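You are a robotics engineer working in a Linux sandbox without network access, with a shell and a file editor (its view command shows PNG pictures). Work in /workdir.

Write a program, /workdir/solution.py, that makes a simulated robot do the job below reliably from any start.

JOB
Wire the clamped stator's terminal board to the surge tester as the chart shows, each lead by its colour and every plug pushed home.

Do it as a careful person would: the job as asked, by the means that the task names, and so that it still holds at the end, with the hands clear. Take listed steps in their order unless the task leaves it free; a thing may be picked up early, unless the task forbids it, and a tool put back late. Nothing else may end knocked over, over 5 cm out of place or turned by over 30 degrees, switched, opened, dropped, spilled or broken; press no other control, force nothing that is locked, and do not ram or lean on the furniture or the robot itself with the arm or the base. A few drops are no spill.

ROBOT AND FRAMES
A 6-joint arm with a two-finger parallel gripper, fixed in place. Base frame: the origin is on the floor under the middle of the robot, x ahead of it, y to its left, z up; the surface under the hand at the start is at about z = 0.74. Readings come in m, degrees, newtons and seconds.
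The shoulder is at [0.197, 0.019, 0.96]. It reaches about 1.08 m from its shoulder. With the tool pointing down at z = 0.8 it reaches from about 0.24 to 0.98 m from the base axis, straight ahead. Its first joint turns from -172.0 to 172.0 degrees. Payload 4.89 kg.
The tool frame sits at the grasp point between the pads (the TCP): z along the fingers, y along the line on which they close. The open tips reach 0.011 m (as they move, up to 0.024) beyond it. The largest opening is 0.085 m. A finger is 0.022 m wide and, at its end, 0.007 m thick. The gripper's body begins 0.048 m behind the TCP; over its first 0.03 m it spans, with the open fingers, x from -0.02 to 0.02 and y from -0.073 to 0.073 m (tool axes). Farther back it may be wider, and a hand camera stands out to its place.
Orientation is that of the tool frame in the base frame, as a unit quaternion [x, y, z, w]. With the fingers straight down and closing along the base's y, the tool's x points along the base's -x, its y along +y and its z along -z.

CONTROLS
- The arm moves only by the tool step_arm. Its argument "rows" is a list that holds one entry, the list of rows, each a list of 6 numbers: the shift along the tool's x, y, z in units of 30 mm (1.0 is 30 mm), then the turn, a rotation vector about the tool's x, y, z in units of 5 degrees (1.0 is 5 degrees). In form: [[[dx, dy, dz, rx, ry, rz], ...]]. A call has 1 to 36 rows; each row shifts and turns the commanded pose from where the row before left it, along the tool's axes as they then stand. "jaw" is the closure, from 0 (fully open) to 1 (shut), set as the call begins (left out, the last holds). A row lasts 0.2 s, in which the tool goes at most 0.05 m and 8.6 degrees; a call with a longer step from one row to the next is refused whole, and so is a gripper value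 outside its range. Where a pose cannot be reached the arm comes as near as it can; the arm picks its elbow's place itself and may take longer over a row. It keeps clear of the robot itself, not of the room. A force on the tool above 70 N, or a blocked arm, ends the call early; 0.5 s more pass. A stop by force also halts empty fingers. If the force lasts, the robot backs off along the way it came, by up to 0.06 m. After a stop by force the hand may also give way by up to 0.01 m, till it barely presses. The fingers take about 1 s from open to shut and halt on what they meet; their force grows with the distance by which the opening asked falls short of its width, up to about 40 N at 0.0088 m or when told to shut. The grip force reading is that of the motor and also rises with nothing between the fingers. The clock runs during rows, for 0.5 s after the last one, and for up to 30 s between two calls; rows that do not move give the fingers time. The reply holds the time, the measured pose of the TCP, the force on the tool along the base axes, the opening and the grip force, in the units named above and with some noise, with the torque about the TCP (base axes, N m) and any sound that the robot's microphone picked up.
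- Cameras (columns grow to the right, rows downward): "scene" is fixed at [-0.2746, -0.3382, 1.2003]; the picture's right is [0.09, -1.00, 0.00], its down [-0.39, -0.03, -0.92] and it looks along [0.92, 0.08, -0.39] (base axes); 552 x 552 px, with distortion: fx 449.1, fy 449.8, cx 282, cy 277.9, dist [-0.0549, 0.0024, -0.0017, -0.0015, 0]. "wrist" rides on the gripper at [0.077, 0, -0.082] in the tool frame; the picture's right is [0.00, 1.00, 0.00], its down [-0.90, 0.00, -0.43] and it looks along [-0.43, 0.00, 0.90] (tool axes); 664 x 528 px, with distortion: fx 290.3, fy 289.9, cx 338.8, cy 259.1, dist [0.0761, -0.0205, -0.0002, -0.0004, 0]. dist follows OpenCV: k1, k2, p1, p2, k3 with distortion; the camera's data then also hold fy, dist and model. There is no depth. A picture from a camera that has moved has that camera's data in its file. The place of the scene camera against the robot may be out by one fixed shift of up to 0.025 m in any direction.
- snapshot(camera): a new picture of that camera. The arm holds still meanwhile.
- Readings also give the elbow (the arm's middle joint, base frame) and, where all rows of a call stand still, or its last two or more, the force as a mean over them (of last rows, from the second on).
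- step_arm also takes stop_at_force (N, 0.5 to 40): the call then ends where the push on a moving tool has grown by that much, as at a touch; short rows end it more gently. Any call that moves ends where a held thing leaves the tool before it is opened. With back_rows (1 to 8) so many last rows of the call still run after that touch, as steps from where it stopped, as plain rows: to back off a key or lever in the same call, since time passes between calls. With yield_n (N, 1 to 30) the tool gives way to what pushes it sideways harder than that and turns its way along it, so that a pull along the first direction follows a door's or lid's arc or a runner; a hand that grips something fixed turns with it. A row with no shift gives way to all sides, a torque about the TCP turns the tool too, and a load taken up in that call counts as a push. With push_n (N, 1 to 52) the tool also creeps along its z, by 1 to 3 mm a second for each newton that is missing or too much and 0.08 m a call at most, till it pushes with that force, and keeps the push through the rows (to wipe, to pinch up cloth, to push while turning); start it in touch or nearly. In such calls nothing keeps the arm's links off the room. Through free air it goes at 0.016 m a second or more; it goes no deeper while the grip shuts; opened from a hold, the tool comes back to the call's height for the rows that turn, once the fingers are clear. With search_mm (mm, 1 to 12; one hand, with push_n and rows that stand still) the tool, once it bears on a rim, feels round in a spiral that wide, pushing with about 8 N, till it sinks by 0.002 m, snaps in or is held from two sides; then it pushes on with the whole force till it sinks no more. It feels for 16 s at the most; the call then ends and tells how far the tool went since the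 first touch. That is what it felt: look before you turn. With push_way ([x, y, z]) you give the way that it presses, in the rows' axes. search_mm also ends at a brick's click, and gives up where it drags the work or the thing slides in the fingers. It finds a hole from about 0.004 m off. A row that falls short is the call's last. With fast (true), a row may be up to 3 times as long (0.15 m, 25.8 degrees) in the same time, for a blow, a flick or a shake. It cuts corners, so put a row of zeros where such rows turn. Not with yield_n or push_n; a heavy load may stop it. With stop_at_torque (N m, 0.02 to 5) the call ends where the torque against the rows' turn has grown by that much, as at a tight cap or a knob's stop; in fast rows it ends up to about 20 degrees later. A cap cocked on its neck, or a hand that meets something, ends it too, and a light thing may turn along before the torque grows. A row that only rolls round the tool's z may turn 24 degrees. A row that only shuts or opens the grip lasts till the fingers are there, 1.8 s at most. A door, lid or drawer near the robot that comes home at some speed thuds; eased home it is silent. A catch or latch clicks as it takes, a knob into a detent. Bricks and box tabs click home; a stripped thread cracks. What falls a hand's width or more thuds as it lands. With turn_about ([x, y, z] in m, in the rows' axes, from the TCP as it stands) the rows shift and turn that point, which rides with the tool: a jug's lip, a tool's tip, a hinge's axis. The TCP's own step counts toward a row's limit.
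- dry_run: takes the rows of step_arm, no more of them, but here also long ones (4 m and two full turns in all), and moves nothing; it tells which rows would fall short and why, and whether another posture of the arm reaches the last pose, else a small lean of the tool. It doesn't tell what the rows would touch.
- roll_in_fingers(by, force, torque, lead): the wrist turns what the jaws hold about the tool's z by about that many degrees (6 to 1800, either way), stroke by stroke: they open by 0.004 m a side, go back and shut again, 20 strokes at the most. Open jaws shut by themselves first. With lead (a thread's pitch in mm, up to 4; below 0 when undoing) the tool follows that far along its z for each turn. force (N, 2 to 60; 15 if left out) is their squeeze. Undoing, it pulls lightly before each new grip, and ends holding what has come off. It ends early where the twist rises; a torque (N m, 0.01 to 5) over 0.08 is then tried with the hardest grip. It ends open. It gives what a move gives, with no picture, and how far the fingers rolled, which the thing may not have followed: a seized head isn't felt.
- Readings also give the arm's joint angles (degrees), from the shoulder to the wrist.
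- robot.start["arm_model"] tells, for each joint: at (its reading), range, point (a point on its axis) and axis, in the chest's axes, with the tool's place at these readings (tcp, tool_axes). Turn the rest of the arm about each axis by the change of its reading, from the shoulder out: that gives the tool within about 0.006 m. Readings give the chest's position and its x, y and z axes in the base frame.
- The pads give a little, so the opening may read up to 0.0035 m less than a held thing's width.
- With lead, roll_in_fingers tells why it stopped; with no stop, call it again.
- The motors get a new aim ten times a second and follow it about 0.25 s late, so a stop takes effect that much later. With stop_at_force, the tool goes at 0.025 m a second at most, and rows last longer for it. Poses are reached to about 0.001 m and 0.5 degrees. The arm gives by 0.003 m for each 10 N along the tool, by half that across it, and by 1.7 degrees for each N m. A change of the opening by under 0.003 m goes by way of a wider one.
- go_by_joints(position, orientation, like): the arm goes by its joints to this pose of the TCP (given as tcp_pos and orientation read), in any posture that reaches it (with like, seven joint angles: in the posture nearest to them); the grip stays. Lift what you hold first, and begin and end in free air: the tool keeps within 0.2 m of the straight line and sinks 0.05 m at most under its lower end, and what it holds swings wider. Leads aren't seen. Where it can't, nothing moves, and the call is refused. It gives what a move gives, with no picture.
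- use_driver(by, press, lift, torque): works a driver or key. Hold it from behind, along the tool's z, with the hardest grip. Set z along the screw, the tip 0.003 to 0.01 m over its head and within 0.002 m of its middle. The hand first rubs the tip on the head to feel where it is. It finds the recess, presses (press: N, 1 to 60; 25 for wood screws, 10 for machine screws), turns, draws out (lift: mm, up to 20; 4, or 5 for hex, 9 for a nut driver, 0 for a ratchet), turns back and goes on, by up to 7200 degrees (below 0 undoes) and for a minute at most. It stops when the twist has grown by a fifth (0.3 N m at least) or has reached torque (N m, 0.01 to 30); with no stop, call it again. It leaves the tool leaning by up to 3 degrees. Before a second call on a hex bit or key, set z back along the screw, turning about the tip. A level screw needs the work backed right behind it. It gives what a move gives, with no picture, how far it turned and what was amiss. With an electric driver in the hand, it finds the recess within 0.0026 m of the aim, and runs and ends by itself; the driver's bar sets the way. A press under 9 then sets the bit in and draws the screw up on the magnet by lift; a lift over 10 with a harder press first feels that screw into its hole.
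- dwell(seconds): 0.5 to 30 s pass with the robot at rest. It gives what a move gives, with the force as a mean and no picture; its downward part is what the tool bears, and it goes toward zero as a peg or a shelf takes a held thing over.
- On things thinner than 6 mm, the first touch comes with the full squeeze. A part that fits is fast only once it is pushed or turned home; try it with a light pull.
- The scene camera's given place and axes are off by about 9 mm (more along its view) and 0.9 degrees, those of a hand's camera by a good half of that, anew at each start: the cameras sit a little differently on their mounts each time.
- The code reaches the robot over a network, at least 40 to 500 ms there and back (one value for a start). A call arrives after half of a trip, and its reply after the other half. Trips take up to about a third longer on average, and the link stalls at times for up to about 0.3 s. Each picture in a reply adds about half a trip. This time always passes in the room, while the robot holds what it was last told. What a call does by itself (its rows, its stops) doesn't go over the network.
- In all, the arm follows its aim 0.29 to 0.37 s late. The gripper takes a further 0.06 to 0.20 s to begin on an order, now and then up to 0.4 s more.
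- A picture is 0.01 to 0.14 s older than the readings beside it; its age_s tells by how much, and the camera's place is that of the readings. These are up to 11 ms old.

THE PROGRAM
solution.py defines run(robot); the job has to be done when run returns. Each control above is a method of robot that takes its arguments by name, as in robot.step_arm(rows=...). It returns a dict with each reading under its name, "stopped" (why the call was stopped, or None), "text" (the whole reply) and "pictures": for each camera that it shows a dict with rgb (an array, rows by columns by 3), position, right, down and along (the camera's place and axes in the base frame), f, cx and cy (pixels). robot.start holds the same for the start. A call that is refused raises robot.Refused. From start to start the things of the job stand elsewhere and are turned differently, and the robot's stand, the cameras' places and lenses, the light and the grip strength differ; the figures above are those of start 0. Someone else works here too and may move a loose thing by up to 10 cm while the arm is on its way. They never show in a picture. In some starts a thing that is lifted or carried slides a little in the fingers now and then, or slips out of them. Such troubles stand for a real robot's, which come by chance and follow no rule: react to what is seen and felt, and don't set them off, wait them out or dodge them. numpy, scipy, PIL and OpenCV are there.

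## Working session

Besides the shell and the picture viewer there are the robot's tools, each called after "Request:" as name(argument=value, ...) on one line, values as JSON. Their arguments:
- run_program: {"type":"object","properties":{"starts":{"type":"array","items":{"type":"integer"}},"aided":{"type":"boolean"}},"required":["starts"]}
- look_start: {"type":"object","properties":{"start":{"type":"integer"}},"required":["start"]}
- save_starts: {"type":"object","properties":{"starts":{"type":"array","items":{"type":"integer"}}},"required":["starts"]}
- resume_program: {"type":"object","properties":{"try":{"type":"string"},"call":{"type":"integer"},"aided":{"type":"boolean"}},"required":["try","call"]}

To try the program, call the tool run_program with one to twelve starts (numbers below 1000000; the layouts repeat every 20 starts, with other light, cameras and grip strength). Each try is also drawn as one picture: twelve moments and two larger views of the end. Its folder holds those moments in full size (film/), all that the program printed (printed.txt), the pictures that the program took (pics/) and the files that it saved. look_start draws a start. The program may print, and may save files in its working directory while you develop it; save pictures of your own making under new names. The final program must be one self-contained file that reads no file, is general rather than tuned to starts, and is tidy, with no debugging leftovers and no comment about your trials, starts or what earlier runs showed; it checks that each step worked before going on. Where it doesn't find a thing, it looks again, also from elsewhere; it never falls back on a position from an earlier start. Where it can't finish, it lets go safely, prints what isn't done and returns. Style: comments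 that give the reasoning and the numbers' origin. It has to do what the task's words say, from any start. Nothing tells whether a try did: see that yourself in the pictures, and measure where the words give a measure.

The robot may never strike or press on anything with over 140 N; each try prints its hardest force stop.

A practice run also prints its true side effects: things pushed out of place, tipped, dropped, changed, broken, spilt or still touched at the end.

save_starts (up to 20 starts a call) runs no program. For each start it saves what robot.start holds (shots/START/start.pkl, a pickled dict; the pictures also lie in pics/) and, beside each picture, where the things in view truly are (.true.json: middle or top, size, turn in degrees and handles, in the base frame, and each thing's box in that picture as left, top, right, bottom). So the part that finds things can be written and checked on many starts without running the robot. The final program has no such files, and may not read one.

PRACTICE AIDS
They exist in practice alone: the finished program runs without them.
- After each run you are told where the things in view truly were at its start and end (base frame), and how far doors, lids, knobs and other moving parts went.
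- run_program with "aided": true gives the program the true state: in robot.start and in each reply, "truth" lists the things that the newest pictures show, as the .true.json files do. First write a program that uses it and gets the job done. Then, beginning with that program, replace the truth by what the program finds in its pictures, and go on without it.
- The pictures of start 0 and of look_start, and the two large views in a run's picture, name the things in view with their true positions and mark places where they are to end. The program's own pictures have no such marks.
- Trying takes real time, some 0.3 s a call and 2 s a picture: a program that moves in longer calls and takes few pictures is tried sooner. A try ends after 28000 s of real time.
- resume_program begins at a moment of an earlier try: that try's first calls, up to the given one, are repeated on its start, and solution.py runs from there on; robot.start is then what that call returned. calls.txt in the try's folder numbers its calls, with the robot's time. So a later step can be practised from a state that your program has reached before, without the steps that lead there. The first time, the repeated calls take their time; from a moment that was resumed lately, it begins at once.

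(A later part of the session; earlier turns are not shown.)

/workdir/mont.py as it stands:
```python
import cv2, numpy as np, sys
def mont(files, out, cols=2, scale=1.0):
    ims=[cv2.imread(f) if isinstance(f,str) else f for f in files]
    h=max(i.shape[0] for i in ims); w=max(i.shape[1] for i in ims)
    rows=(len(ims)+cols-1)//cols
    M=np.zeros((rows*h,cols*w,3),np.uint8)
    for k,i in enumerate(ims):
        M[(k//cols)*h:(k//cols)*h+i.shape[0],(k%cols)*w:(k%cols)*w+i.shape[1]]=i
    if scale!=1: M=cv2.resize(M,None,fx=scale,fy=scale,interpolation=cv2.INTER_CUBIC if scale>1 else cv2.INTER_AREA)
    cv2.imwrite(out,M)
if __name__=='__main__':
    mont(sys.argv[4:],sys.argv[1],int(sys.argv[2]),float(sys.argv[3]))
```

View /workdir/v/a.png

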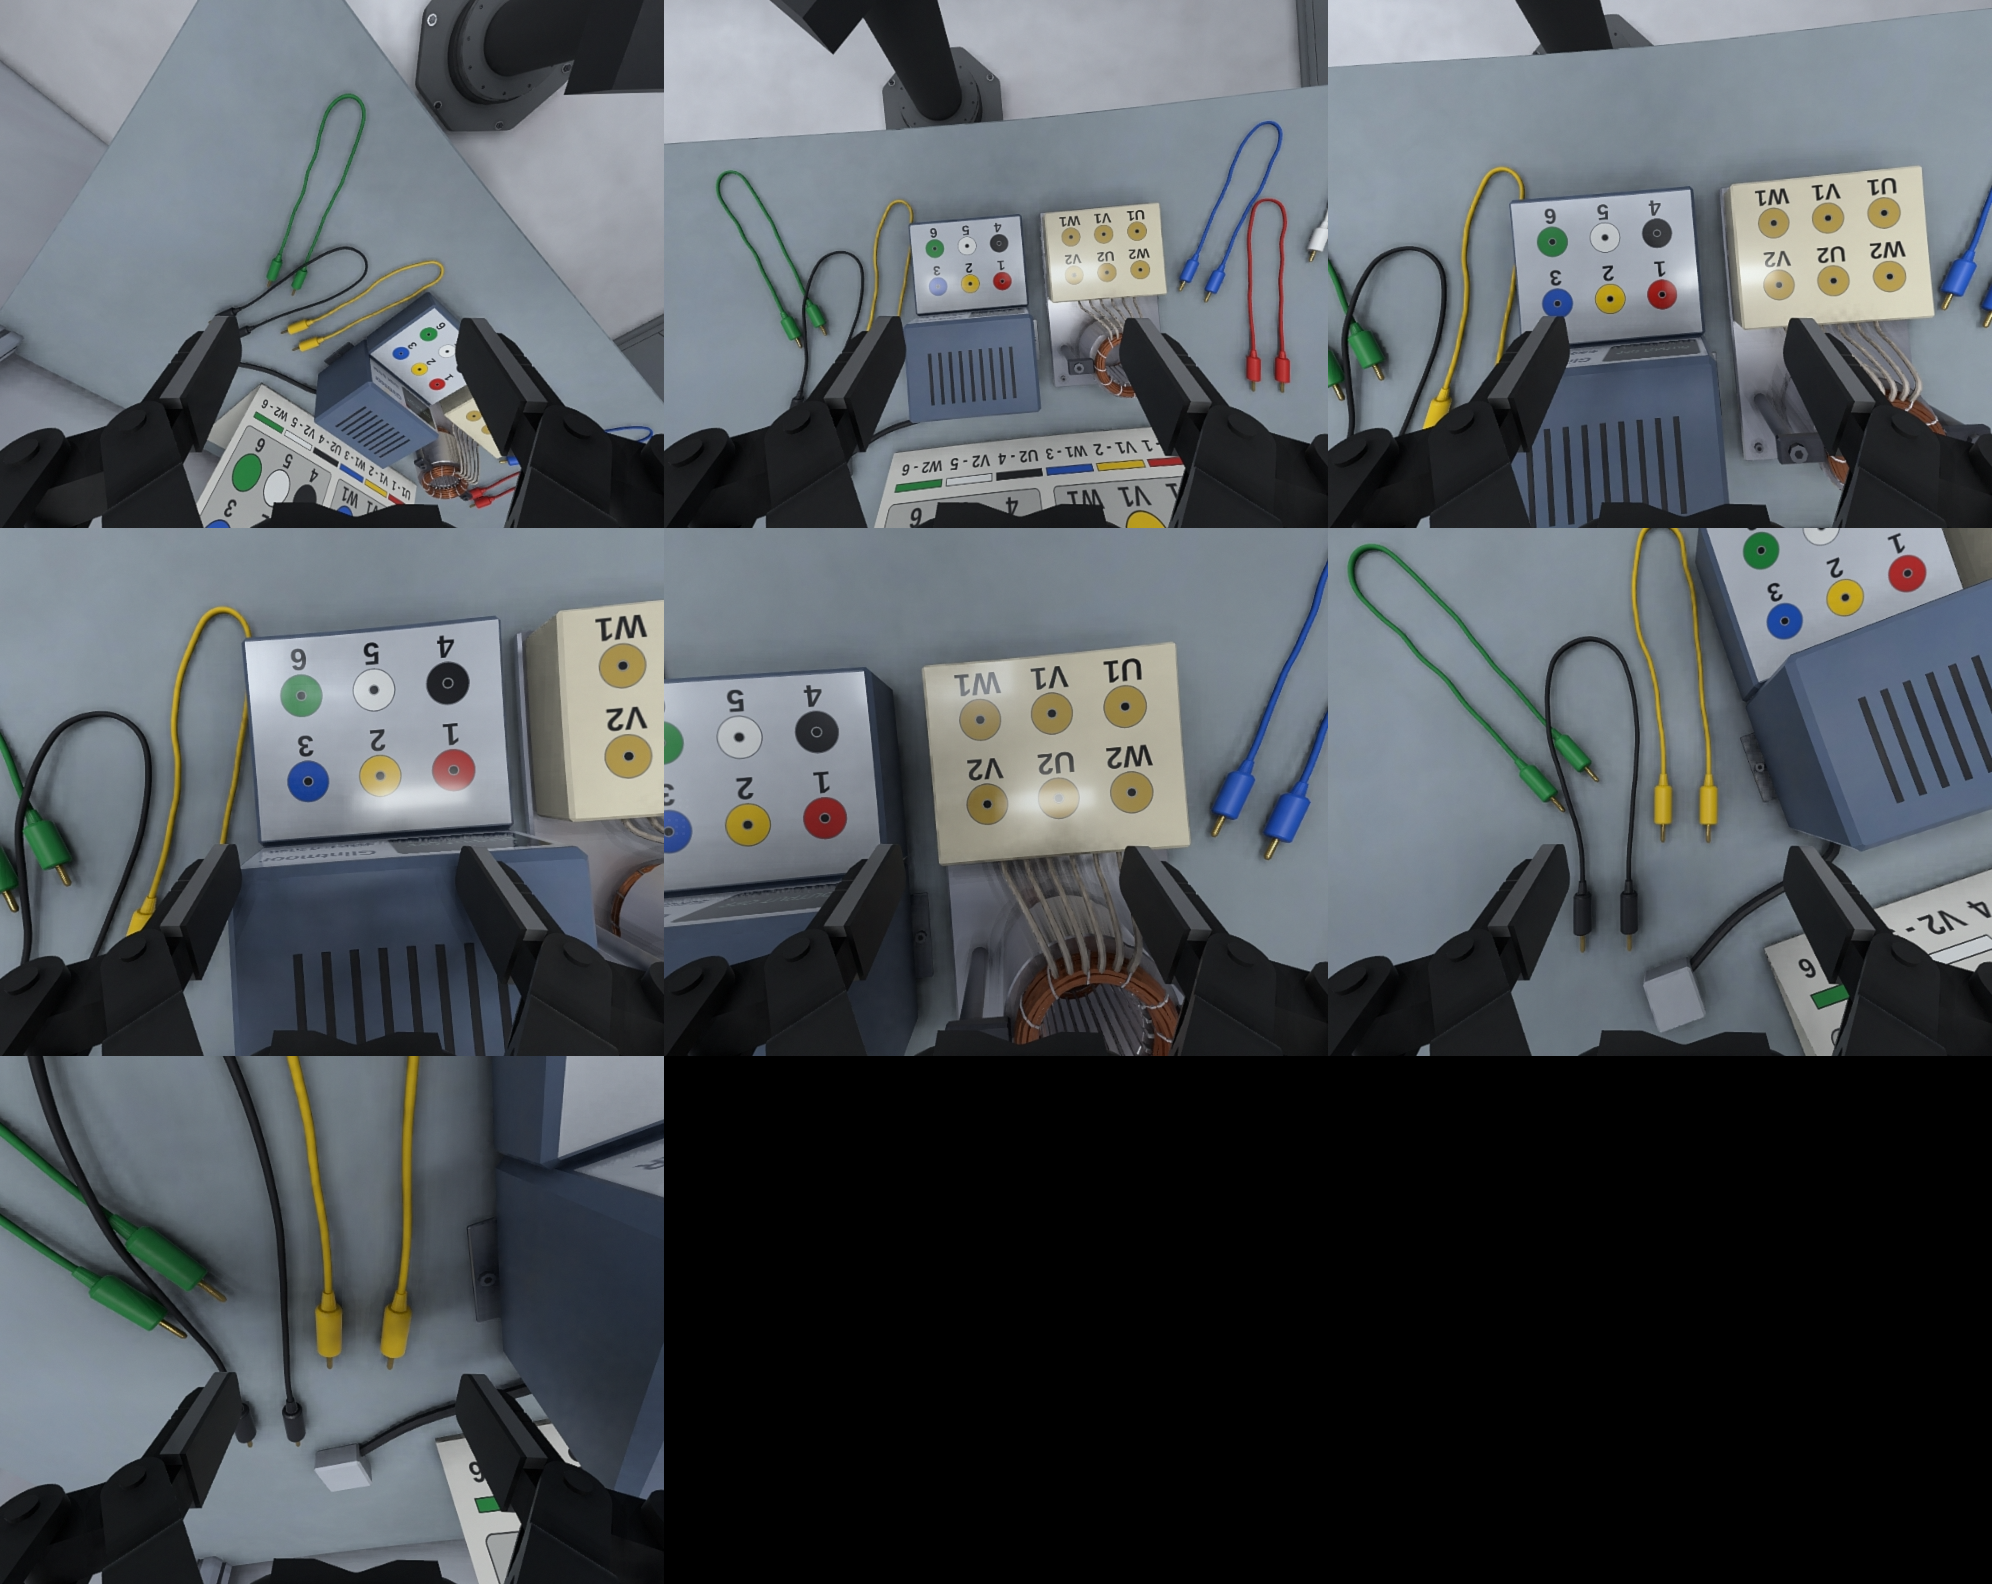

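```bash
cd /workdir; cat > lib.py <<'E'
import json, numpy as np, cv2
class Cam:
    def __init__(s,d,rgb=None):
        s.p=np.array(d['position'],float); s.R=np.array([d['right'],d['down'],d['along']],float)
        s.K=np.array([[d['f'],0,d['cx']],[0,d.get('fy',d['f']),d['cy']],[0,0,1]]); s.D=np.array(d['dist'],float); s.rgb=rgb
    def ray(s,uv):
        n=cv2.undistortPoints(np.array(uv,float).reshape(-1,1,2),s.K,s.D).reshape(-1,2)
        r=np.c_[n,np.ones(len(n))]@s.R
        return r/np.linalg.norm(r,axis=1)[:,None]
    def plane(s,uv,z):
        r=s.ray(uv); return s.p+r*((z-s.p[2])/r[:,2])[:,None]
    def proj(s,P):
        q=(np.array(P,float).reshape(-1,3)-s.p)@s.R.T
        return cv2.projectPoints(q,np.zeros(3),np.zeros(3),s.K,s.D)[0].reshape(-1,2)
def load(stem):
    return Cam(json.load(open(stem+'.json')),cv2.imread(stem+'.png')[:,:,::-1].copy())
def tri(obs):
    A=np.zeros((3,3));b=np.zeros(3)
    for c,uv in obs:
        r=c.ray([uv])[0];M=np.eye(3)-np.outer(r,r);A+=M;b+=M@c.p
    P=np.linalg.solve(A,b)
    return P,[np.round(c.proj(P)[0]-uv,1) for c,uv in obs]
E
python3 - <<'E'
from lib import *
np.set_printoptions(precision=4,suppress=True)
C={k:load(f'runs/003_start0/pics/{k:03d}_wrist') for k in (0,2,4,7,9,12,14)}
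off={0:(0,0),2:(664,0),4:(1328,0),7:(0,528),9:(664,528),12:(1328,528),14:(0,1056)}
def T(n,**o):
    P,e=tri([(C[int(k[1:])],np.array(v)-off[int(k[1:])]) for k,v in o.items()]); print(n,P,e); return P
a=T('1',k0=(437,384),k2=(1002,281),k4=(1662,294),k7=(454,770),k9=(825,818),k12=(1907,573))
b=T('2',k0=(419,369),k2=(970,284),k4=(1610,299),k7=(380,776),k9=(748,825),k12=(1845,597))
c=T('3',k0=(401,353),k2=(938,286),k4=(1557,303),k7=(308,781),k12=(1784,621))
d=T('4',k2=(999,243),k4=(1657,233),k7=(448,683),k9=(817,732))
e=T('6',k0=(429,334),k2=(935,248),k4=(1552,241),k7=(301,695),k12=(1761,550))
w=T('W1',k2=(1071,237),k4=(1774,223),k7=(623,666),k9=(980,720))
v=T('V2',k2=(1074,275),k4=(1779,285),k7=(629,756),k9=(987,804))
u=T('U1',k2=(1137,231),k4=(1884,213),k9=(1125,706))
w2=T('W2',k2=(1140,270),k4=(1890,277),k9=(1132,792))
n=np.linalg.norm
print(n(a-b),n(b-c),n(a-d),n(c-e),n(w-v),n(w-u),n(u-w2),n(d-w),n(a-v))
T('tester tall FL',k2=(908,321),k4=(1509,365),k7=(240,868))
T('tester tall FR',k2=(1036,314),k4=(1716,354),k7=(587,850))
T('tester tall BL',k2=(912,420),k0=(314,416),k12=(1868,845))
T('tester low FL',k2=(910,224),k4=(1511,205),k7=(245,641))
T('tester low FR',k2=(1021,215),k4=(1691,188),k7=(498,618),k9=(866,669))
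T('board FL',k2=(1045,213),k4=(1730,183),k7=(557,611),k9=(923,666))
T('board FR',k2=(1160,203),k4=(1921,167),k9=(1175,643))
T('board BR',k2=(1167,293),k4=(1935,316),k9=(1190,845))
E
python3 - <<'E'
import cv2
from mont import mont
a=cv2.imread('runs/003_start0/pics/014_wrist.png')[140:360,60:440]
b=cv2.imread('runs/003_start0/pics/009_wrist.png')[110:330,284:664]
mont([a,b],'v/a.png',1,3.5)
E
```

```text
1 [ 0.5677 -0.3037  0.7812] [array([-1.7,  1.3]), array([-0.2, -0.4]), array([ 1. , -0.2]), array([ 0.3, -1.3]), array([ 2. , -0.1]), array([-3. , -1.4])]
2 [ 0.5365 -0.335   0.7809] [array([-1.4,  1.2]), array([-0.3, -0.5]), array([ 0.9, -0.4]), array([ 1.1, -1. ]), array([1.7, 0.2]), array([-2.6, -0.9])]
3 [ 0.5049 -0.3656  0.7797] [array([-1.7,  0.8]), array([-0.3, -0.1]), array([ 1.8, -0.4]), array([ 1.7, -1.3]), array([-2. , -1.6])]
4 [ 0.5311 -0.2671  0.7821] [array([-0.6,  0. ]), array([0.4, 0.1]), array([ 0.5, -0.4]), array([0.5, 0.2])]
6 [ 0.4679 -0.328   0.7798] [array([-1.9,  0.8]), array([-0.5, -0.4]), array([ 1.8, -0.5]), array([ 2.1, -1. ]), array([-2.2, -1.3])]
W1 [ 0.6009 -0.1985  0.7837] [array([-0.8,  0.1]), array([0.3, 0.1]), array([ 0.7, -0.7]), array([1.1, 0.3])]
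V2 [ 0.6371 -0.2354  0.7838] [array([-0.8, -0. ]), array([ 0.4, -0.1]), array([ 0.4, -0.7]), array([0.9, 0.8])]
U1 [ 0.6629 -0.1367  0.7844] [array([-0.9,  0. ]), array([ 0.5, -0.4]), array([1.4, 0.4])]
W2 [ 0.6997 -0.1737  0.7844] [array([-0.7, -0.2]), array([ 0.2, -0.4]), array([1.1, 1.2])]
0.04424079620293619 0.04404473817301009 0.05171771852885999 0.052693470541409416 0.051707942990346215 0.08756035092132868 0.05219501596526289 0.09785596340874654 0.09733381521725656
tester tall FL [ 0.5071 -0.4288  0.784 ] [array([-0.3,  2.3]), array([-1.6,  0.2]), array([ 2.8, -5.5])]
tester tall FR [ 0.6223 -0.3071  0.8249] [array([-1.7,  0.2]), array([3.6, 1.6]), array([-1.8, -2.8])]
tester tall BL [ 0.5919 -0.4955  0.824 ] [array([ 2.3, -0.2]), array([-0.1,  4.4]), array([-14.8,  -2.9])]
tester low FL [ 0.4219 -0.3263  0.7798] [array([-0.9,  1. ]), array([ 0.6, -1.6]), array([1.2, 0.2])]
tester low FR [ 0.5289 -0.2191  0.7809] [array([-1.4,  0.2]), array([ 0.7, -0. ]), array([ 1.4, -0.9]), array([1.5, 0.5])]
board FL [ 0.5524 -0.1952  0.7803] [array([-1.1, -0.3]), array([1.1, 1. ]), array([ 0.4, -0.4]), array([ 0.6, -0.5])]
board FR [ 0.6622 -0.0881  0.781 ] [array([-1.4,  0. ]), array([ 0.5, -0.5]), array([2.6, 0.5])]
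board BR [ 0.748  -0.1747  0.7809] [array([-0.9,  0.2]), array([-0.6, -0.6]), array([2.5, 0.4])]
```

View /workdir/v/a.png

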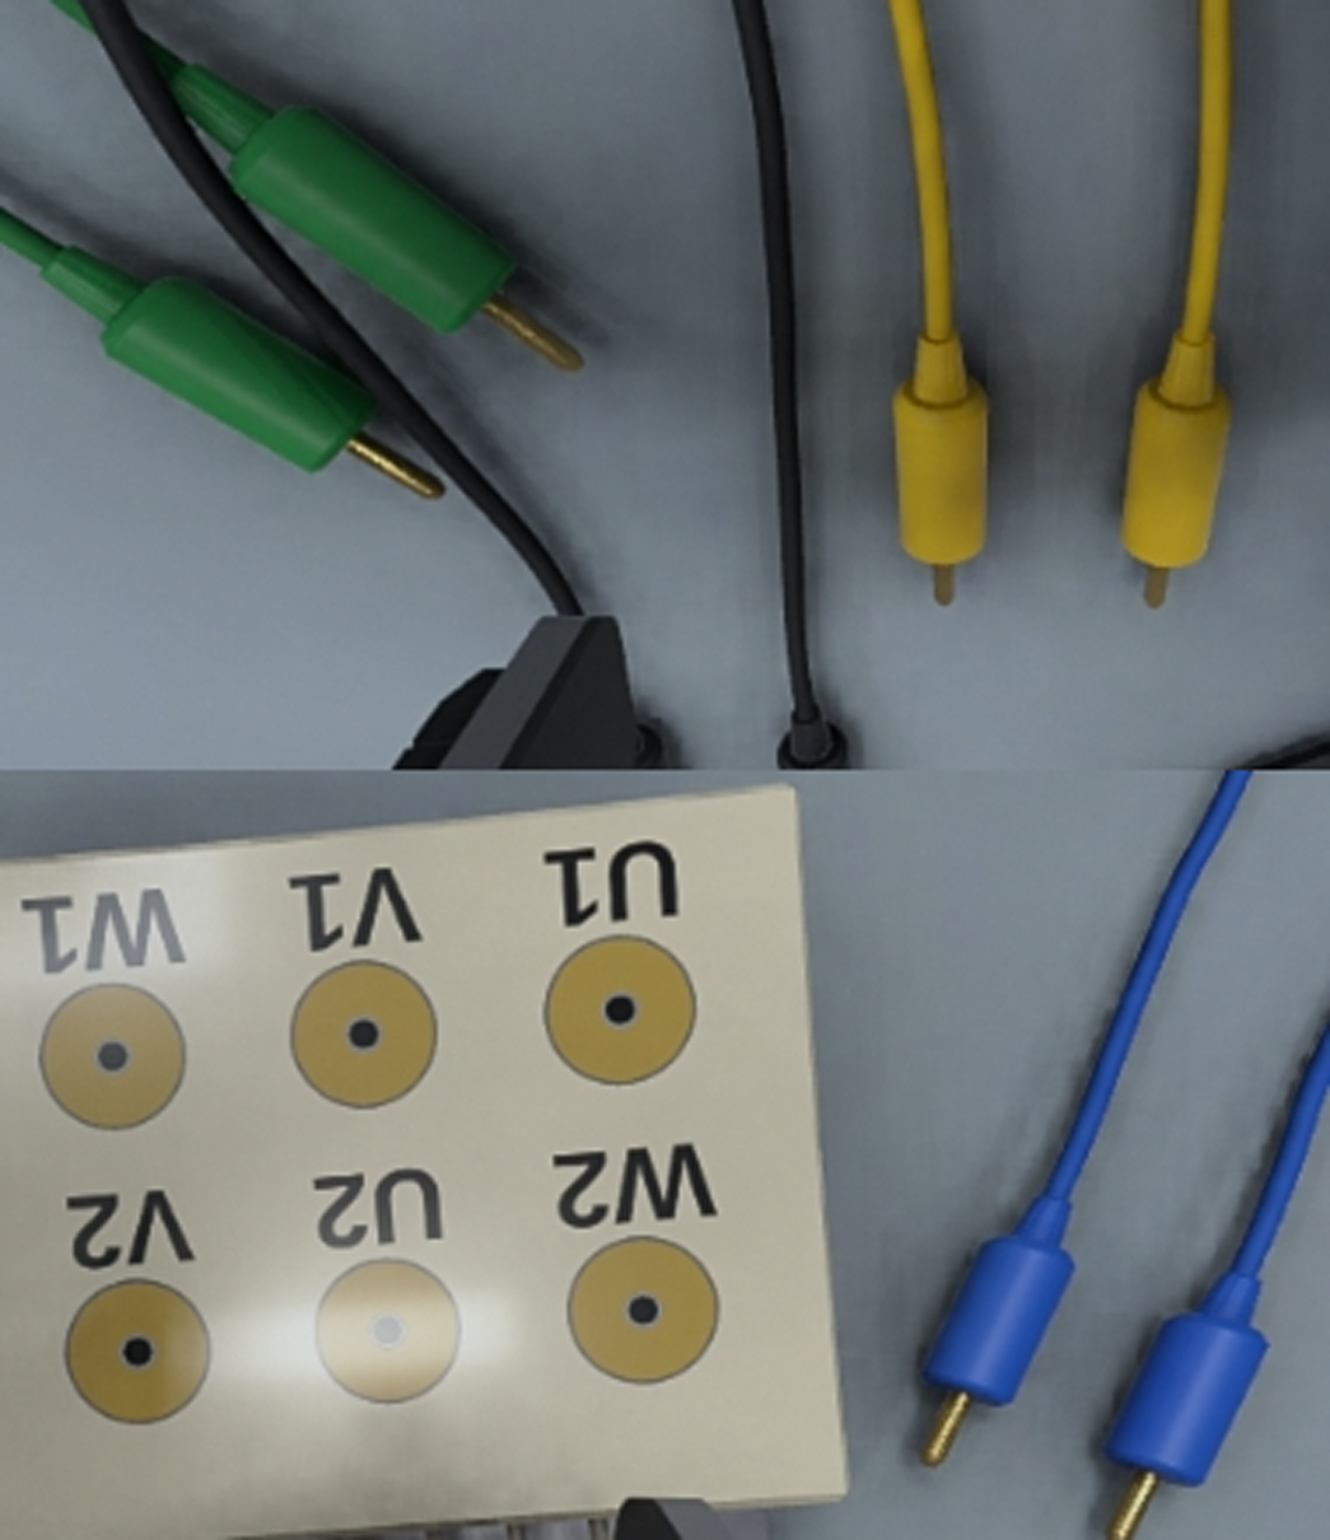

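View /workdir/runs/003_start0/film.png

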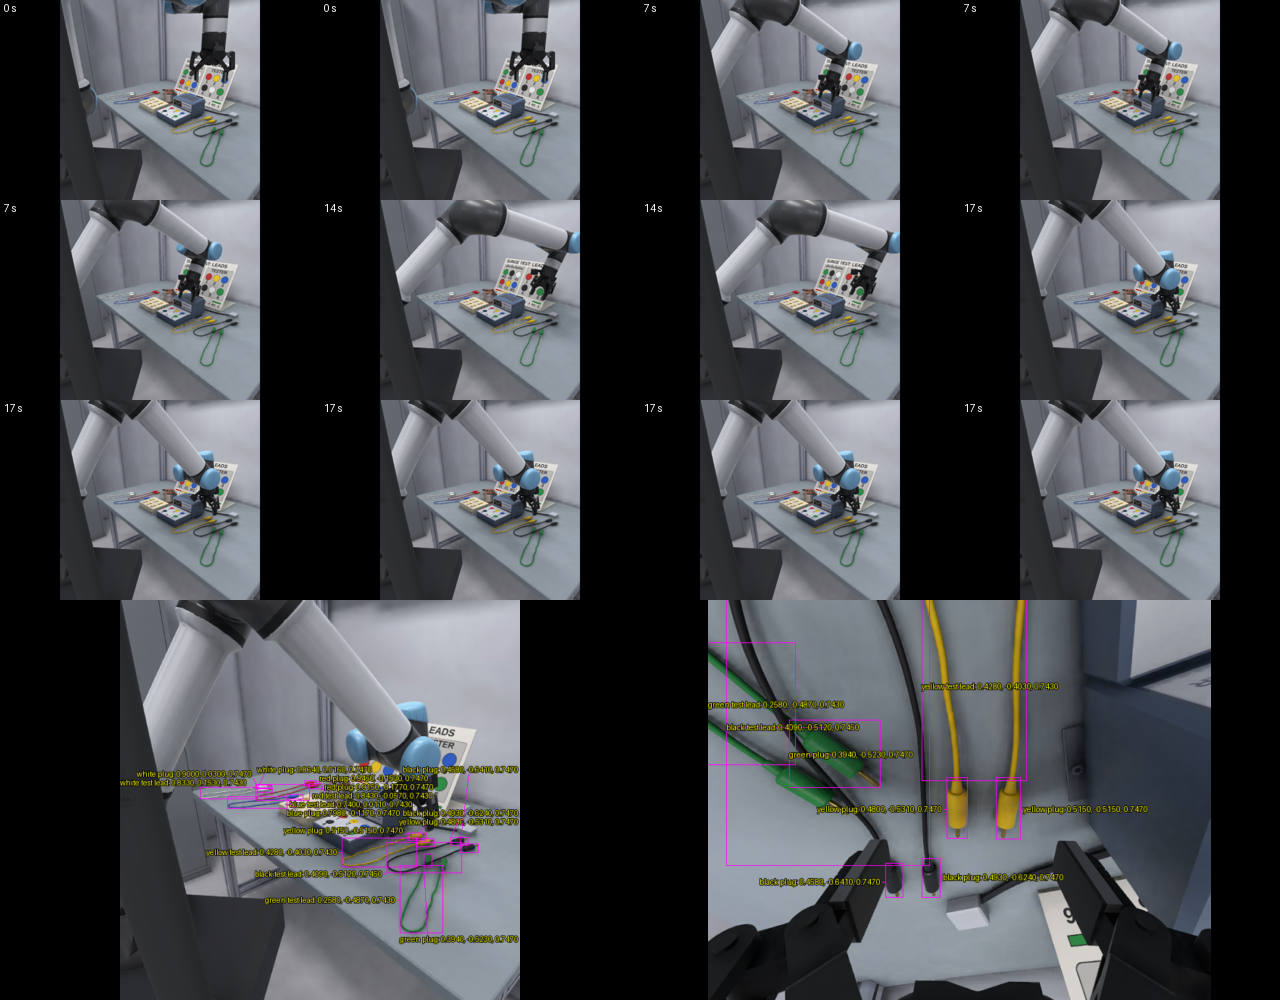

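```bash
cd /workdir; python3 - <<'E'
import pickle,json,numpy as np
for s in range(0,20,2):
    d=pickle.load(open(f'shots/{s}/start.pkl','rb'))
    m=d['arm_model'];P=np.array(m['point']);A=np.array(m['axis']);el=A[1]
    def perp(v): return np.linalg.norm(v-el*(v@el))
    w=d['pictures']['wrist']
    from scipy.spatial.transform import Rotation as Rot
    R=Rot.from_quat(d['orientation']).as_matrix()
    print(s,'%.4f %.4f %.4f %.4f %.4f'%(perp(P[3]-P[1]),perp(P[4]-P[3]),(P[5]-P[0])@el,(P[5]-P[6])@A[5],(np.array(m['tcp'])-P[5])@A[6]),np.round(np.array(m['tcp'])+d['chest position']-d['tcp_pos'],4),w['f'],w['fy'],w['cx'],w['cy'],w['dist'],np.round(R.T@(w['position']-d['tcp_pos']),4),np.round(R.T@w['along'],3),np.round(R.T@w['right'],3))
E
python3 - <<'E'
import cv2
from mont import mont
a=cv2.imread('shots/5/pics/000_scene.png')[0:200,300:500]
b=cv2.imread('shots/0/pics/000_scene.png')[40:240,320:520]
c=cv2.imread('shots/10/pics/000_scene.png')[0:200,330:530]
mont([a,b,c],'v/a.png',3,3)
E
```

```text
0 0.4250 0.3920 0.1340 0.1000 0.2421 [ 0.     -0.0002 -0.0003] 290.3 289.9 338.8 259.1 [ 0.0761 -0.0205 -0.0002 -0.0004  0.    ] [ 0.0767 -0.0003 -0.0817] [-0.431  0.     0.903] [-0.001  1.    -0.   ]
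2 0.4250 0.3920 0.1340 0.1000 0.2420 [-0.0002 -0.0003 -0.0001] 290.3 289.9 338.8 259.1 [ 0.0761 -0.0205 -0.0002 -0.0004  0.    ] [ 0.077  -0.0008 -0.082 ] [-0.431 -0.001  0.902] [-0.     1.     0.001]
4 0.4250 0.3920 0.1339 0.1001 0.2420 [0.0002 0.     0.    ] 290.3 289.9 338.8 259.1 [ 0.0761 -0.0205 -0.0002 -0.0004  0.    ] [ 0.0766 -0.0001 -0.0816] [-0.431 -0.001  0.902] [-0.002  1.     0.001]
6 0.4250 0.3921 0.1340 0.1000 0.2420 [-0.0002  0.0001 -0.0001] 290.3 289.9 338.8 259.1 [ 0.0761 -0.0205 -0.0002 -0.0004  0.    ] [ 0.0774  0.0006 -0.082 ] [-0.43   0.     0.903] [-0.  1. -0.]
8 0.4250 0.3920 0.1340 0.1000 0.2420 [ 0.0001  0.0003 -0.0003] 290.3 289.9 338.8 259.1 [ 0.0761 -0.0205 -0.0002 -0.0004  0.    ] [ 0.0768 -0.0006 -0.0817] [-0.43  -0.     0.903] [0.001 1.    0.001]
10 0.4250 0.3920 0.1340 0.1000 0.2420 [ 0.0002  0.     -0.0002] 290.3 289.9 338.8 259.1 [ 0.0761 -0.0205 -0.0002 -0.0004  0.    ] [ 0.0764  0.0001 -0.0817] [-0.428 -0.001  0.904] [-0.001  1.     0.001]
12 0.4250 0.3921 0.1341 0.1000 0.2420 [0.     0.0001 0.0001] 290.3 289.9 338.8 259.1 [ 0.0761 -0.0205 -0.0002 -0.0004  0.    ] [ 0.0764 -0.0003 -0.0818] [-0.43  -0.001  0.903] [0.002 1.    0.001]
14 0.4250 0.3920 0.1340 0.1001 0.2421 [0.0002 0.0002 0.0001] 290.3 289.9 338.8 259.1 [ 0.0761 -0.0205 -0.0002 -0.0004  0.    ] [ 0.0761 -0.0001 -0.0822] [-0.43   0.     0.903] [ 0.  1. -0.]
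16 0.4250 0.3920 0.1340 0.1000 0.2420 [0.0001 0.     0.0002] 290.3 289.9 338.8 259.1 [ 0.0761 -0.0205 -0.0002 -0.0004  0.    ] [ 0.0771 -0.0002 -0.082 ] [-0.43  -0.     0.903] [-0.  1.  0.]
18 0.4250 0.3920 0.1339 0.1000 0.2421 [-0.0001 -0.0001 -0.    ] 290.3 289.9 338.8 259.1 [ 0.0761 -0.0205 -0.0002 -0.0004  0.    ] [ 0.0774 -0.0005 -0.082 ] [-0.43  -0.     0.903] [-0.  1. -0.]
```

View /workdir/v/a.png

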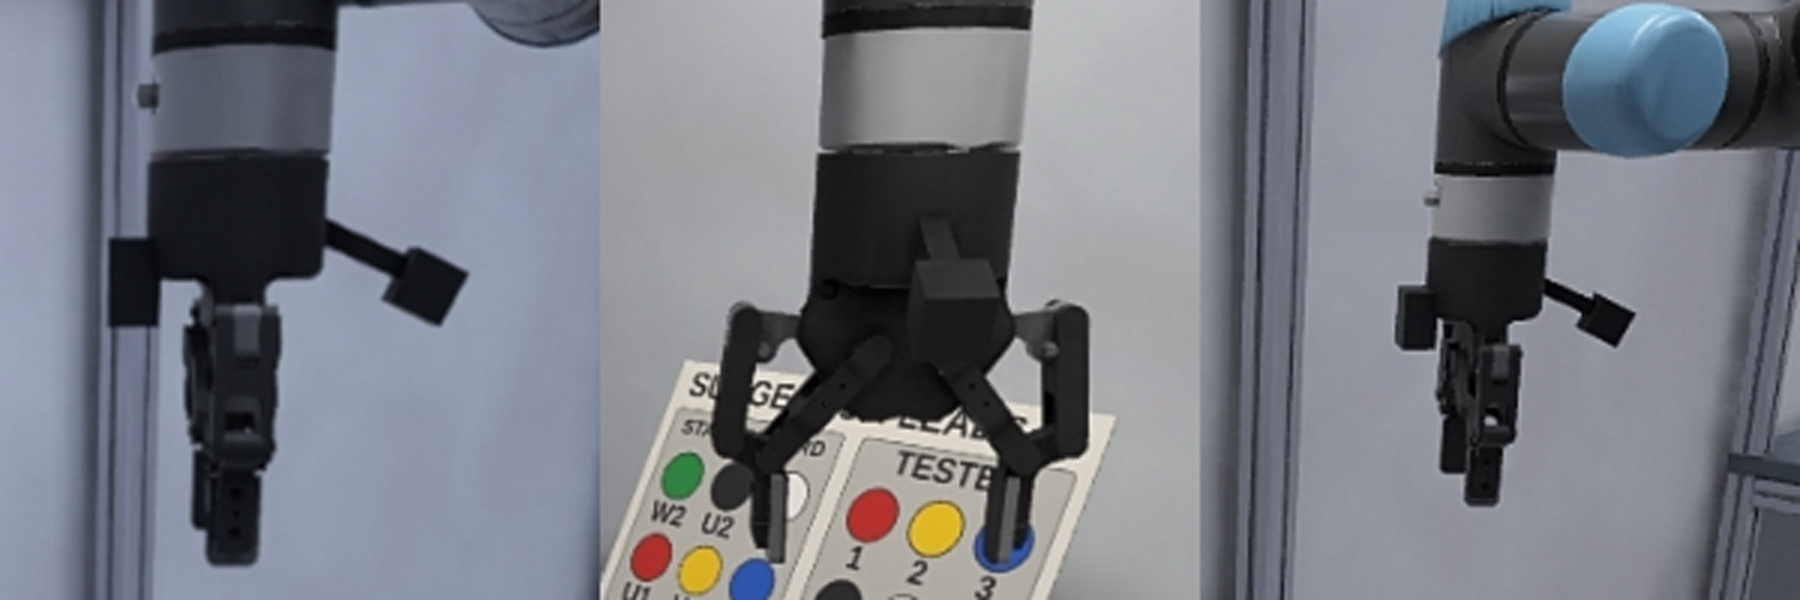

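```bash
cd /workdir; mkdir -p src; cat > src/a_head.py <<'E'
import numpy as np
import cv2
from scipy.optimize import least_squares
from scipy.spatial.transform import Rotation as Rot

UP = np.array([0.0, 0.0, 1.0])


def unit(v):
    v = np.asarray(v, float)
    return v / np.linalg.norm(v, axis=-1, keepdims=True)


def heading(angle):
    """Level unit vector at this angle (radians) from the base's x."""
    return np.array([np.cos(angle), np.sin(angle), 0.0])


def bearing(v):
    return np.arctan2(v[1], v[0])


def wrap(angle):
    return (angle + np.pi) % (2 * np.pi) - np.pi


class View:
    """One picture and its camera.  `mount` (shift, rotation vector; camera axes) corrects the given place."""

    def __init__(self, pic, mount=np.zeros(6)):
        self.rgb = pic["rgb"]
        self.K = np.array([[pic["f"], 0, pic["cx"]], [0, pic.get("fy", pic["f"]), pic["cy"]], [0, 0, 1.0]])
        self.dist = np.array(pic.get("dist", np.zeros(5)), float)
        self.given_pos = np.array(pic["position"], float)
        self.given_axes = Rot.from_matrix(np.array([pic["right"], pic["down"], pic["along"]], float).T).as_matrix()
        self.set_mount(mount)

    def set_mount(self, mount):
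        self.pos = self.given_pos + self.given_axes @ mount[:3]
        self.axes = self.given_axes @ Rot.from_rotvec(mount[3:]).as_matrix()

    def project(self, points):
        """Pixels of base-frame points; those behind or far beside the lens land outside the picture."""
        q = (np.asarray(points, float) - self.pos) @ self.axes
        depth = np.maximum(q[..., 2], 1e-4)
        x, y = q[..., 0] / depth, q[..., 1] / depth
        k1, k2, p1, p2, k3 = self.dist
        r2 = np.minimum(x * x + y * y, 2.5)
        gain = 1 + r2 * (k1 + r2 * (k2 + r2 * k3))
        xd = x * gain + 2 * p1 * x * y + p2 * (r2 + 2 * x * x)
        yd = y * gain + p1 * (r2 + 2 * y * y) + 2 * p2 * x * y
        uv = np.stack([self.K[0, 0] * xd + self.K[0, 2], self.K[1, 1] * yd + self.K[1, 2]], -1)
        return np.where((q[..., 2:] > 1e-3) & (x * x + y * y < 2.5)[..., None], uv, -1000.0)

    def rays(self, pixels):
        n = cv2.undistortPoints(np.array(pixels, float).reshape(-1, 1, 2), self.K, self.dist).reshape(-1, 2)
        return unit(np.c_[n, np.ones(len(n))] @ self.axes.T)

    def on_plane(self, pixels, z):
        r = self.rays(pixels)
        return self.pos + r * ((z - self.pos[2]) / r[:, 2])[:, None]

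    def inside(self, uv, margin=2):
        h, w = self.rgb.shape[:2]
        return (uv[..., 0] > margin) & (uv[..., 0] < w - 1 - margin) & (uv[..., 1] > margin) & (uv[..., 1] < h - 1 - margin)


def sample(image, uv):
    """Bilinear values of an image at pixels of any array shape."""
    flat = np.asarray(uv, np.float32).reshape(-1, 2)
    n = len(flat)
    block = np.zeros((-(-n // 1024) * 1024, 2), np.float32)   # remap takes at most 32767 a side
    block[:n] = flat
    out = cv2.remap(image, block.reshape(-1, 1024, 2), None, cv2.INTER_LINEAR, borderMode=cv2.BORDER_REPLICATE)
    return out.reshape((-1,) + image.shape[2:])[:n].reshape(np.shape(uv)[:-1] + image.shape[2:])
E
cat > src/c_sockets.py <<'E'

# ---------------------------------------------------------------- sockets

ROW_PITCH, COLUMN_PITCH, RING_RADIUS = 0.052, 0.044, 0.013
# Socket places on a panel as (away from the reader, to the reader's left), in reading order.
GRID = np.array([[r * ROW_PITCH, c * COLUMN_PITCH] for r in (0.5, -0.5) for c in (1, 0, -1)])


def grid_points(panel):
    """The six sockets of a panel given as (x, y, z, yaw)."""
    away, left = heading(panel[3]), heading(panel[3] + np.pi / 2)
    return panel[:3] + GRID[:, :1] * away + GRID[:, 1:] * left


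def ring_centre(view, point, reach=0.003):
    """Pixel of the middle of the socket ring near `point`, from the ring's rim, or None."""
    image = view.rgb.astype(np.float32)
    angles = np.linspace(0, 2 * np.pi, 48, endpoint=False)
    spokes = np.c_[np.cos(angles), np.sin(angles), np.zeros(48)]
    centre = np.array(point, float)
    for span in (reach + 0.001, 0.002):
        radii = RING_RADIUS + np.arange(-span, span + 1e-9, 0.0002)
        uv = view.project(centre + spokes[:, None] * radii[None, :, None])
        if not view.inside(uv).all():
            return None
        slope = np.linalg.norm(np.gradient(cv2.GaussianBlur(sample(image, uv), (0, 0), sigmaX=1.5, sigmaY=0.01), axis=1), axis=2)
        weight = np.maximum(slope - 0.5 * slope.max(1, keepdims=True), 0) + 1e-9
        weight *= np.abs(radii[None] - radii[slope.argmax(1)][:, None]) < 0.0012
        found = (weight * radii).sum(1) / weight.sum(1)
        A = np.c_[spokes[:, :2], np.ones(48)]
        w = np.ones(48)
        for _ in range(8):
            fit = np.linalg.lstsq(A * w[:, None], found * w, rcond=None)[0]
            miss = A @ fit - found
            w = 1 / np.sqrt(1 + (miss / 0.0003) ** 2)
        centre[:2] += fit[:2]
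    if np.mean(np.abs(miss) < 0.0005) < 0.75 or abs(fit[2] - RING_RADIUS) > 0.0012:
        return None
    return view.project(centre)


def calibrate(sightings, panels):
    """Fit the hand camera's mount and both panels to ring pixels (view, panel number, socket, pixel)."""
    views = list({id(s[0]): s[0] for s in sightings}.values())
    groups = [(v, np.array([s[1] * 6 + s[2] for s in sightings if s[0] is v]),
               np.array([s[3] for s in sightings if s[0] is v])) for v in views]

    def misses(x):
        points = np.vstack([grid_points(x[6:10]), grid_points(x[10:14])])
        out = []
        for view, index, pixels in groups:
            view.set_mount(x[:6])
            out.append((view.project(points[index]) - pixels).ravel())
        # The mount is out by some 5 mm and half a degree; this only steadies what the views leave open.
        return np.concatenate(out + [x[:3] / 0.02, x[3:6] / 0.035])

    fit = least_squares(misses, np.r_[np.zeros(6), panels[0], panels[1]], loss="soft_l1", f_scale=0.5, x_scale=0.01)
    rest = misses(fit.x)[:-6]
    return fit.x[:6], [fit.x[6:10], fit.x[10:14]], float(np.sqrt(np.mean(rest ** 2)))
E
cat > dev.py <<'E'
import json,glob,os,sys
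for f in sorted(glob.glob('/workdir/src/[a-y]_*.py')): exec(compile(open(f).read(),f,'exec'))
np.set_printoptions(precision=4,suppress=True,linewidth=200)
def loadpic(stem):
    d=json.load(open(stem+'.json')); d['rgb']=cv2.imread(stem+'.png')[:,:,::-1].copy(); return d
def save(name,rgb,scale=1):
    if scale!=1: rgb=cv2.resize(rgb,None,fx=scale,fy=scale,interpolation=cv2.INTER_CUBIC)
    cv2.imwrite(name,rgb[:,:,::-1] if rgb.ndim==3 else rgb)
from mont import mont
E
python3 - <<'E'
from dev import *
V={k:View(loadpic(f'runs/003_start0/pics/{k:03d}_wrist')) for k in (0,2,4,7,9,12)}
panels=[np.array([0.650,-0.186,0.784,np.radians(-45.2)]),np.array([0.518,-0.316,0.781,np.radians(-45.2)])]
for it in range(3):
    S=[]
    for k,v in V.items():
        for p in (0,1):
            for i,P in enumerate(grid_points(panels[p])):
                c=ring_centre(v,P)
                if c is not None: S.append((v,p,i,c))
    m,panels,rms=calibrate(S,panels)
    print(len(S),m[:3],np.degrees(m[3:]),panels,rms)
for k,v in V.items():
    print(k,np.array([v.project(grid_points(panels[s[1]])[s[2]])-s[3] for s in S if s[0] is v]).T.round(2))
E
```

```text
49 [-0.0036  0.0003 -0.0009] [-0.1163 -0.3806 -0.2917] [array([ 0.6457, -0.1895,  0.7832, -0.7852]), array([ 0.5142, -0.321 ,  0.7828, -0.7855])] 0.0844917281893722
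51 [-0.0036  0.0003 -0.0005] [-0.1188 -0.384  -0.2903] [array([ 0.6457, -0.1895,  0.7828, -0.7851]), array([ 0.5142, -0.321 ,  0.7825, -0.7856])] 0.07798776106405463
50 [-0.0036  0.0003 -0.0005] [-0.1193 -0.3843 -0.2903] [array([ 0.6457, -0.1895,  0.7828, -0.7851]), array([ 0.5142, -0.321 ,  0.7824, -0.7856])] 0.0791385472170125
0 [[-0.    0.03  0.07 -0.11  0.03]
 [-0.09 -0.05  0.01  0.11  0.04]]
2 [[-0.04 -0.03 -0.03 -0.04  0.02 -0.03 -0.    0.01  0.04  0.06 -0.01  0.01]
 [-0.03 -0.09 -0.06 -0.04 -0.1  -0.07 -0.05 -0.07 -0.1  -0.03 -0.02 -0.07]]
4 [[0.06 0.12 0.19 0.08 0.12 0.1  0.13 0.11 0.09 0.12 0.18 0.04]
 [0.04 0.06 0.11 0.05 0.06 0.04 0.09 0.16 0.22 0.13 0.07 0.13]]
7 [[-0.12 -0.08 -0.12 -0.04 -0.01 -0.11 -0.01 -0.  ]
 [ 0.01  0.03 -0.04 -0.14 -0.02  0.05 -0.   -0.04]]
9 [[-0.06 -0.03 -0.04 -0.05  0.   -0.03  0.02 -0.07 -0.01 -0.16]
 [-0.01 -0.02  0.02 -0.03 -0.05 -0.07 -0.05 -0.03 -0.03 -0.1 ]]
12 [[-0.15  0.02  0.14]
 [ 0.09  0.02 -0.13]]
```

```bash
cd /workdir; cat > src/b_arm.py <<'E'

# ---------------------------------------------------------------- the arm

class Kinematics:
    """Closed-form joints of the arm for many tool poses at once, with link sizes from robot.start["arm_model"]."""

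    def __init__(self, start):
        model = start["arm_model"]
        point, axis = np.array(model["point"]), np.array(model["axis"])
        side = axis[1]
        across = lambda v: np.linalg.norm(v - side * (v @ side))
        self.base = point[0] + np.array(start["chest position"])
        self.upper, self.fore = across(point[3] - point[1]), across(point[4] - point[3])
        self.offset = (point[5] - point[0]) @ side
        self.wrist = (point[5] - point[6]) @ axis[5]
        self.tool = (np.array(model["tcp"]) - point[5]) @ axis[6]
        self.range = np.array(model["range"])[[0, 1, 3, 4, 5, 6]]

    def solve(self, pos, R, flip=False):
        """Joints (degrees; nan out of reach) and the places of elbow, first and second wrist, elbow up."""
        pos, R = np.atleast_2d(pos), np.reshape(R, (-1, 3, 3))
        z = R[:, :, 2]
        second = pos - self.tool * z
        d = second - self.base
        with np.errstate(invalid="ignore"):
            q1 = np.arctan2(d[:, 1], d[:, 0]) - np.arcsin(self.offset / np.hypot(d[:, 0], d[:, 1]))
            out = np.c_[np.cos(q1), np.sin(q1), 0 * q1]
            side = np.cross(UP, out)
            link = unit(np.cross(z, side)) * (-1 if flip else 1)
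            pitch = np.arctan2(-link[:, 2], (link * out).sum(1))
            if flip:
                pitch = np.where(pitch > 0, pitch - 2 * np.pi, pitch)
            normal = np.cross(side, link)
            swing = np.arctan2(-(z * side).sum(1), (z * normal).sum(1))
            q6 = np.arctan2((R[:, :, 1] * link).sum(1), -(R[:, :, 0] * link).sum(1))
            first = second - self.wrist * link
            a, b = ((first - self.base) * out).sum(1), (first - self.base)[:, 2]
            q3 = np.arccos((a * a + b * b - self.upper ** 2 - self.fore ** 2) / (2 * self.upper * self.fore))
            q2 = np.arctan2(a, b) - np.arctan2(self.fore * np.sin(q3), self.upper + self.fore * np.cos(q3))
        joints = np.degrees(np.c_[q1, q2, q3, q2 + q3 - pitch, wrap(swing + np.pi / 2), q6])
        elbow = self.base + self.upper * (out * np.sin(q2)[:, None] + UP * np.cos(q2)[:, None])
        return joints, elbow, first, second, side
E
cat > exp1.py <<'E'

class Arm:
    def __init__(s,robot):
        s.robot=robot; s.r=robot.start
        s.pos=np.array(s.r['tcp_pos']); s.R=Rot.from_quat(s.r['orientation']).as_matrix()
    def meas(s):
        return np.array(s.r['tcp_pos']),Rot.from_quat(s.r['orientation']).as_matrix()
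    def go(s,way,step=0.04,turn=7,still=0,note='',**kw):
        p,R=s.meas() if kw.pop('frommeas',True) else (s.pos,s.R)
        rows=[]
        for p1,R1 in way:
            rv=Rot.from_matrix(R.T@R1).as_rotvec()
            n=int(max(1,np.ceil(np.linalg.norm(p1-p)/step),np.ceil(np.degrees(np.linalg.norm(rv))/turn)))
            for k in range(n):
                Rk=R@Rot.from_rotvec(rv*k/n).as_matrix()
                rows.append([float(v) for v in np.r_[Rk.T@(p1-p)/n/0.03,np.degrees(rv/n)/5]])
            p,R=p1,R1
        rows+=[[0.]*6]*still
        for i in range(0,len(rows),36):
            s.r=s.robot.step_arm(rows=[rows[i:i+36]],**kw)
        s.pos,s.R=p,R
        m,Rm=s.meas()
        r=s.r
        print(note,'t',r['time_s'],'err',np.round((m-p)*1000,1),np.round(np.degrees(Rot.from_matrix(Rm@R.T).as_rotvec()),2),'F',r['wrist_force'],'w',r['width'],r['gripper_force'],r['joint angles'],r['stopped'],[l for l in r['text'].split('\n') if l.split(':')[0] not in ('time_s','tcp_pos','orientation','wrist_force','wrist_torque','width','gripper_force','joint angles','elbow','chest position','chest axes',"joints allow a turn about the tool's z of",'truth')])
        return r
    def truth(s,name):
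        T=s.r['truth']
        T=T['things'] if isinstance(T,dict) else T
        return [t for t in T if t['name']==name]
def hand(yaw,tilt):
    "tool z leans towards heading yaw by tilt; camera on the side opposite to yaw for the vertical"
    return (Rot.from_euler('z',yaw,degrees=True)*Rot.from_euler('y',-tilt,degrees=True)*Rot.from_quat([0,1,0,0])).as_matrix()
def arc(p0,y0,t0,p1,y1,t1,n=8,G=np.zeros(3)):
    out=[]
    for f in np.linspace(0,1,n+1)[1:]:
        R=hand(y0+(y1-y0)*f,t0+(t1-t0)*f); out.append((p0+(p1-p0)*f-R@G,R))
    return out
def run(robot):
    A=Arm(robot)
    panels=[np.array([ 0.6457, -0.1895,  0.7828, -0.7851]), np.array([ 0.5142, -0.321 ,  0.7825, -0.7856])]
    S=np.vstack([grid_points(p) for p in panels])
    th=45
    pin=np.array([np.sin(np.radians(th)),0,np.cos(np.radians(th))])
    G=np.array([-0.0064,0,0.0194])
    yaw=-65; c=np.array([0.480,-0.531,0.7475])
    g=c+heading(np.radians(yaw))*(0.013-0.022)
    p0=np.array(robot.start['tcp_pos'])
    R=hand(yaw+180,-(90-th))
    K=Kinematics(robot.start)
    print(K.solve(p0,A.R)[0],K.solve(g-R@G,R)[0],K.solve(g-R@G,R,True)[0])
    A.go(arc(p0,0,0,g+UP*0.12-R@G,yaw+180-(360 if K.solve(g-R@G,R)[0][0,5]>0 else 0),-(90-th)),note='above',jaw=0.58)
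    robot.snapshot(camera='wrist')
    A.go([(g+UP*0.03-R@G,R)],note='near',still=2)
    A.go([],still=3,note='still')
    robot.snapshot(camera='wrist')
    A.go([(g-R@G,R)],note='down',stop_at_force=8)
    A.go([],still=3,note='still',frommeas=False)
    A.go([],still=1,jaw=1.0,note='shut',frommeas=False)
    robot.snapshot(camera='wrist'); robot.snapshot(camera='scene')
    A.go([(g+UP*0.10-R@G,R)],note='lift')
    robot.snapshot(camera='wrist')
    print(A.truth('yellow plug'), A.r['tcp_pos'],A.r['orientation'])
    y0=yaw+180-(360 if K.solve(g-R@G,R)[0][0,5]>0 else 0)
    s=S[7]
    A.go(arc(g+UP*0.10,y0,-(90-th),g*.5+s*.5+UP*0.14,y0*.5-22.5,0,G=G),note='half')
    robot.snapshot(camera='scene')
    A.go(arc(g*.5+s*.5+UP*0.14,y0*.5-22.5,0,s+UP*0.06,-45,th,G=G),note='over',still=2)
    robot.snapshot(camera='scene');robot.snapshot(camera='wrist')
    print(A.truth('yellow plug'), A.r['tcp_pos'],A.r['orientation'],s)
    R=hand(-45,th)
    for h in (0.042,0.038,0.034,0.030,0.027,0.024,0.022,0.020,0.018):
        A.go([(s+UP*h-R@G,R)],note=f'h{h}',still=3,frommeas=False)
        print(A.truth('yellow plug'))
    robot.snapshot(camera='wrist')
    A.go([],still=1,jaw=0.65,note='open',frommeas=False)
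    A.go([(A.pos-R[:,2]*0.06,R)],note='back')
    robot.snapshot(camera='wrist');robot.snapshot(camera='scene')
    A.go([(np.array([0.52,-0.36,1.0]),hand(-45,-25))],note='look')
    robot.snapshot(camera='wrist');robot.snapshot(camera='scene')
E
cat src/[a-y]_*.py exp1.py > solution.py
python3 - <<'E'
from dev import *
import pickle
for s in range(0,20,4):
    d=pickle.load(open(f'shots/{s}/start.pkl','rb'))
    K=Kinematics(d); R=Rot.from_quat(d['orientation']).as_matrix()
    print(K.solve(d['tcp_pos'],R)[0],d['joint angles'],K.solve(d['tcp_pos'],R,True)[0])
print(K.solve([0.6582, -0.2475, 0.8545],Rot.from_quat([0.413, 0.884, 0.094, -0.197]).as_matrix())[0],[-36.6, 41.4, 0.0, 73.4, 90.2, 84.2, 12.1])
E
```

```text
[[-82.1956   0.2755 104.9869 105.2624  90.     -82.1956]] [-82.2, 0.3, 0.0, 105.0, 105.3, 90.0, -82.2] [[-82.1956  26.9246  71.455  278.3796 -90.      97.8044]]
[[-17.4669  -3.1073 100.6051  97.4978  90.     -17.4669]] [-17.5, -3.1, 0.0, 100.6, 97.5, 90.0, -17.4] [[-17.4669  24.1675  67.9558 272.1233 -90.     162.5331]]
[[-45.6785  -6.7608 115.3979 108.639   90.162  -45.6785]] [-45.7, -6.8, 0.0, 115.5, 108.7, 90.1, -45.7] [[-45.6785  19.7101  85.5724 285.2844 -90.162  134.3215]]
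[[  1.9459   0.4483 103.1303 103.5864  89.7709   1.9459]] [2.0, 0.5, 0.0, 103.1, 103.5, 89.8, 2.0] [[   1.9459   27.3012   69.2439  276.5529  -89.7709 -178.0541]]
[[-65.9801   5.4413  91.9186  97.3599  90.     -65.9801]] [-66.0, 5.4, 0.0, 91.9, 97.3, 90.0, -66.0] [[-65.9801  33.9825  53.0255 267.008  -90.     114.0199]]
[[-36.6603  41.3509  73.4068  90.187   84.1291  12.1436]] [-36.6, 41.4, 0.0, 73.4, 90.2, 84.2, 12.1]
```

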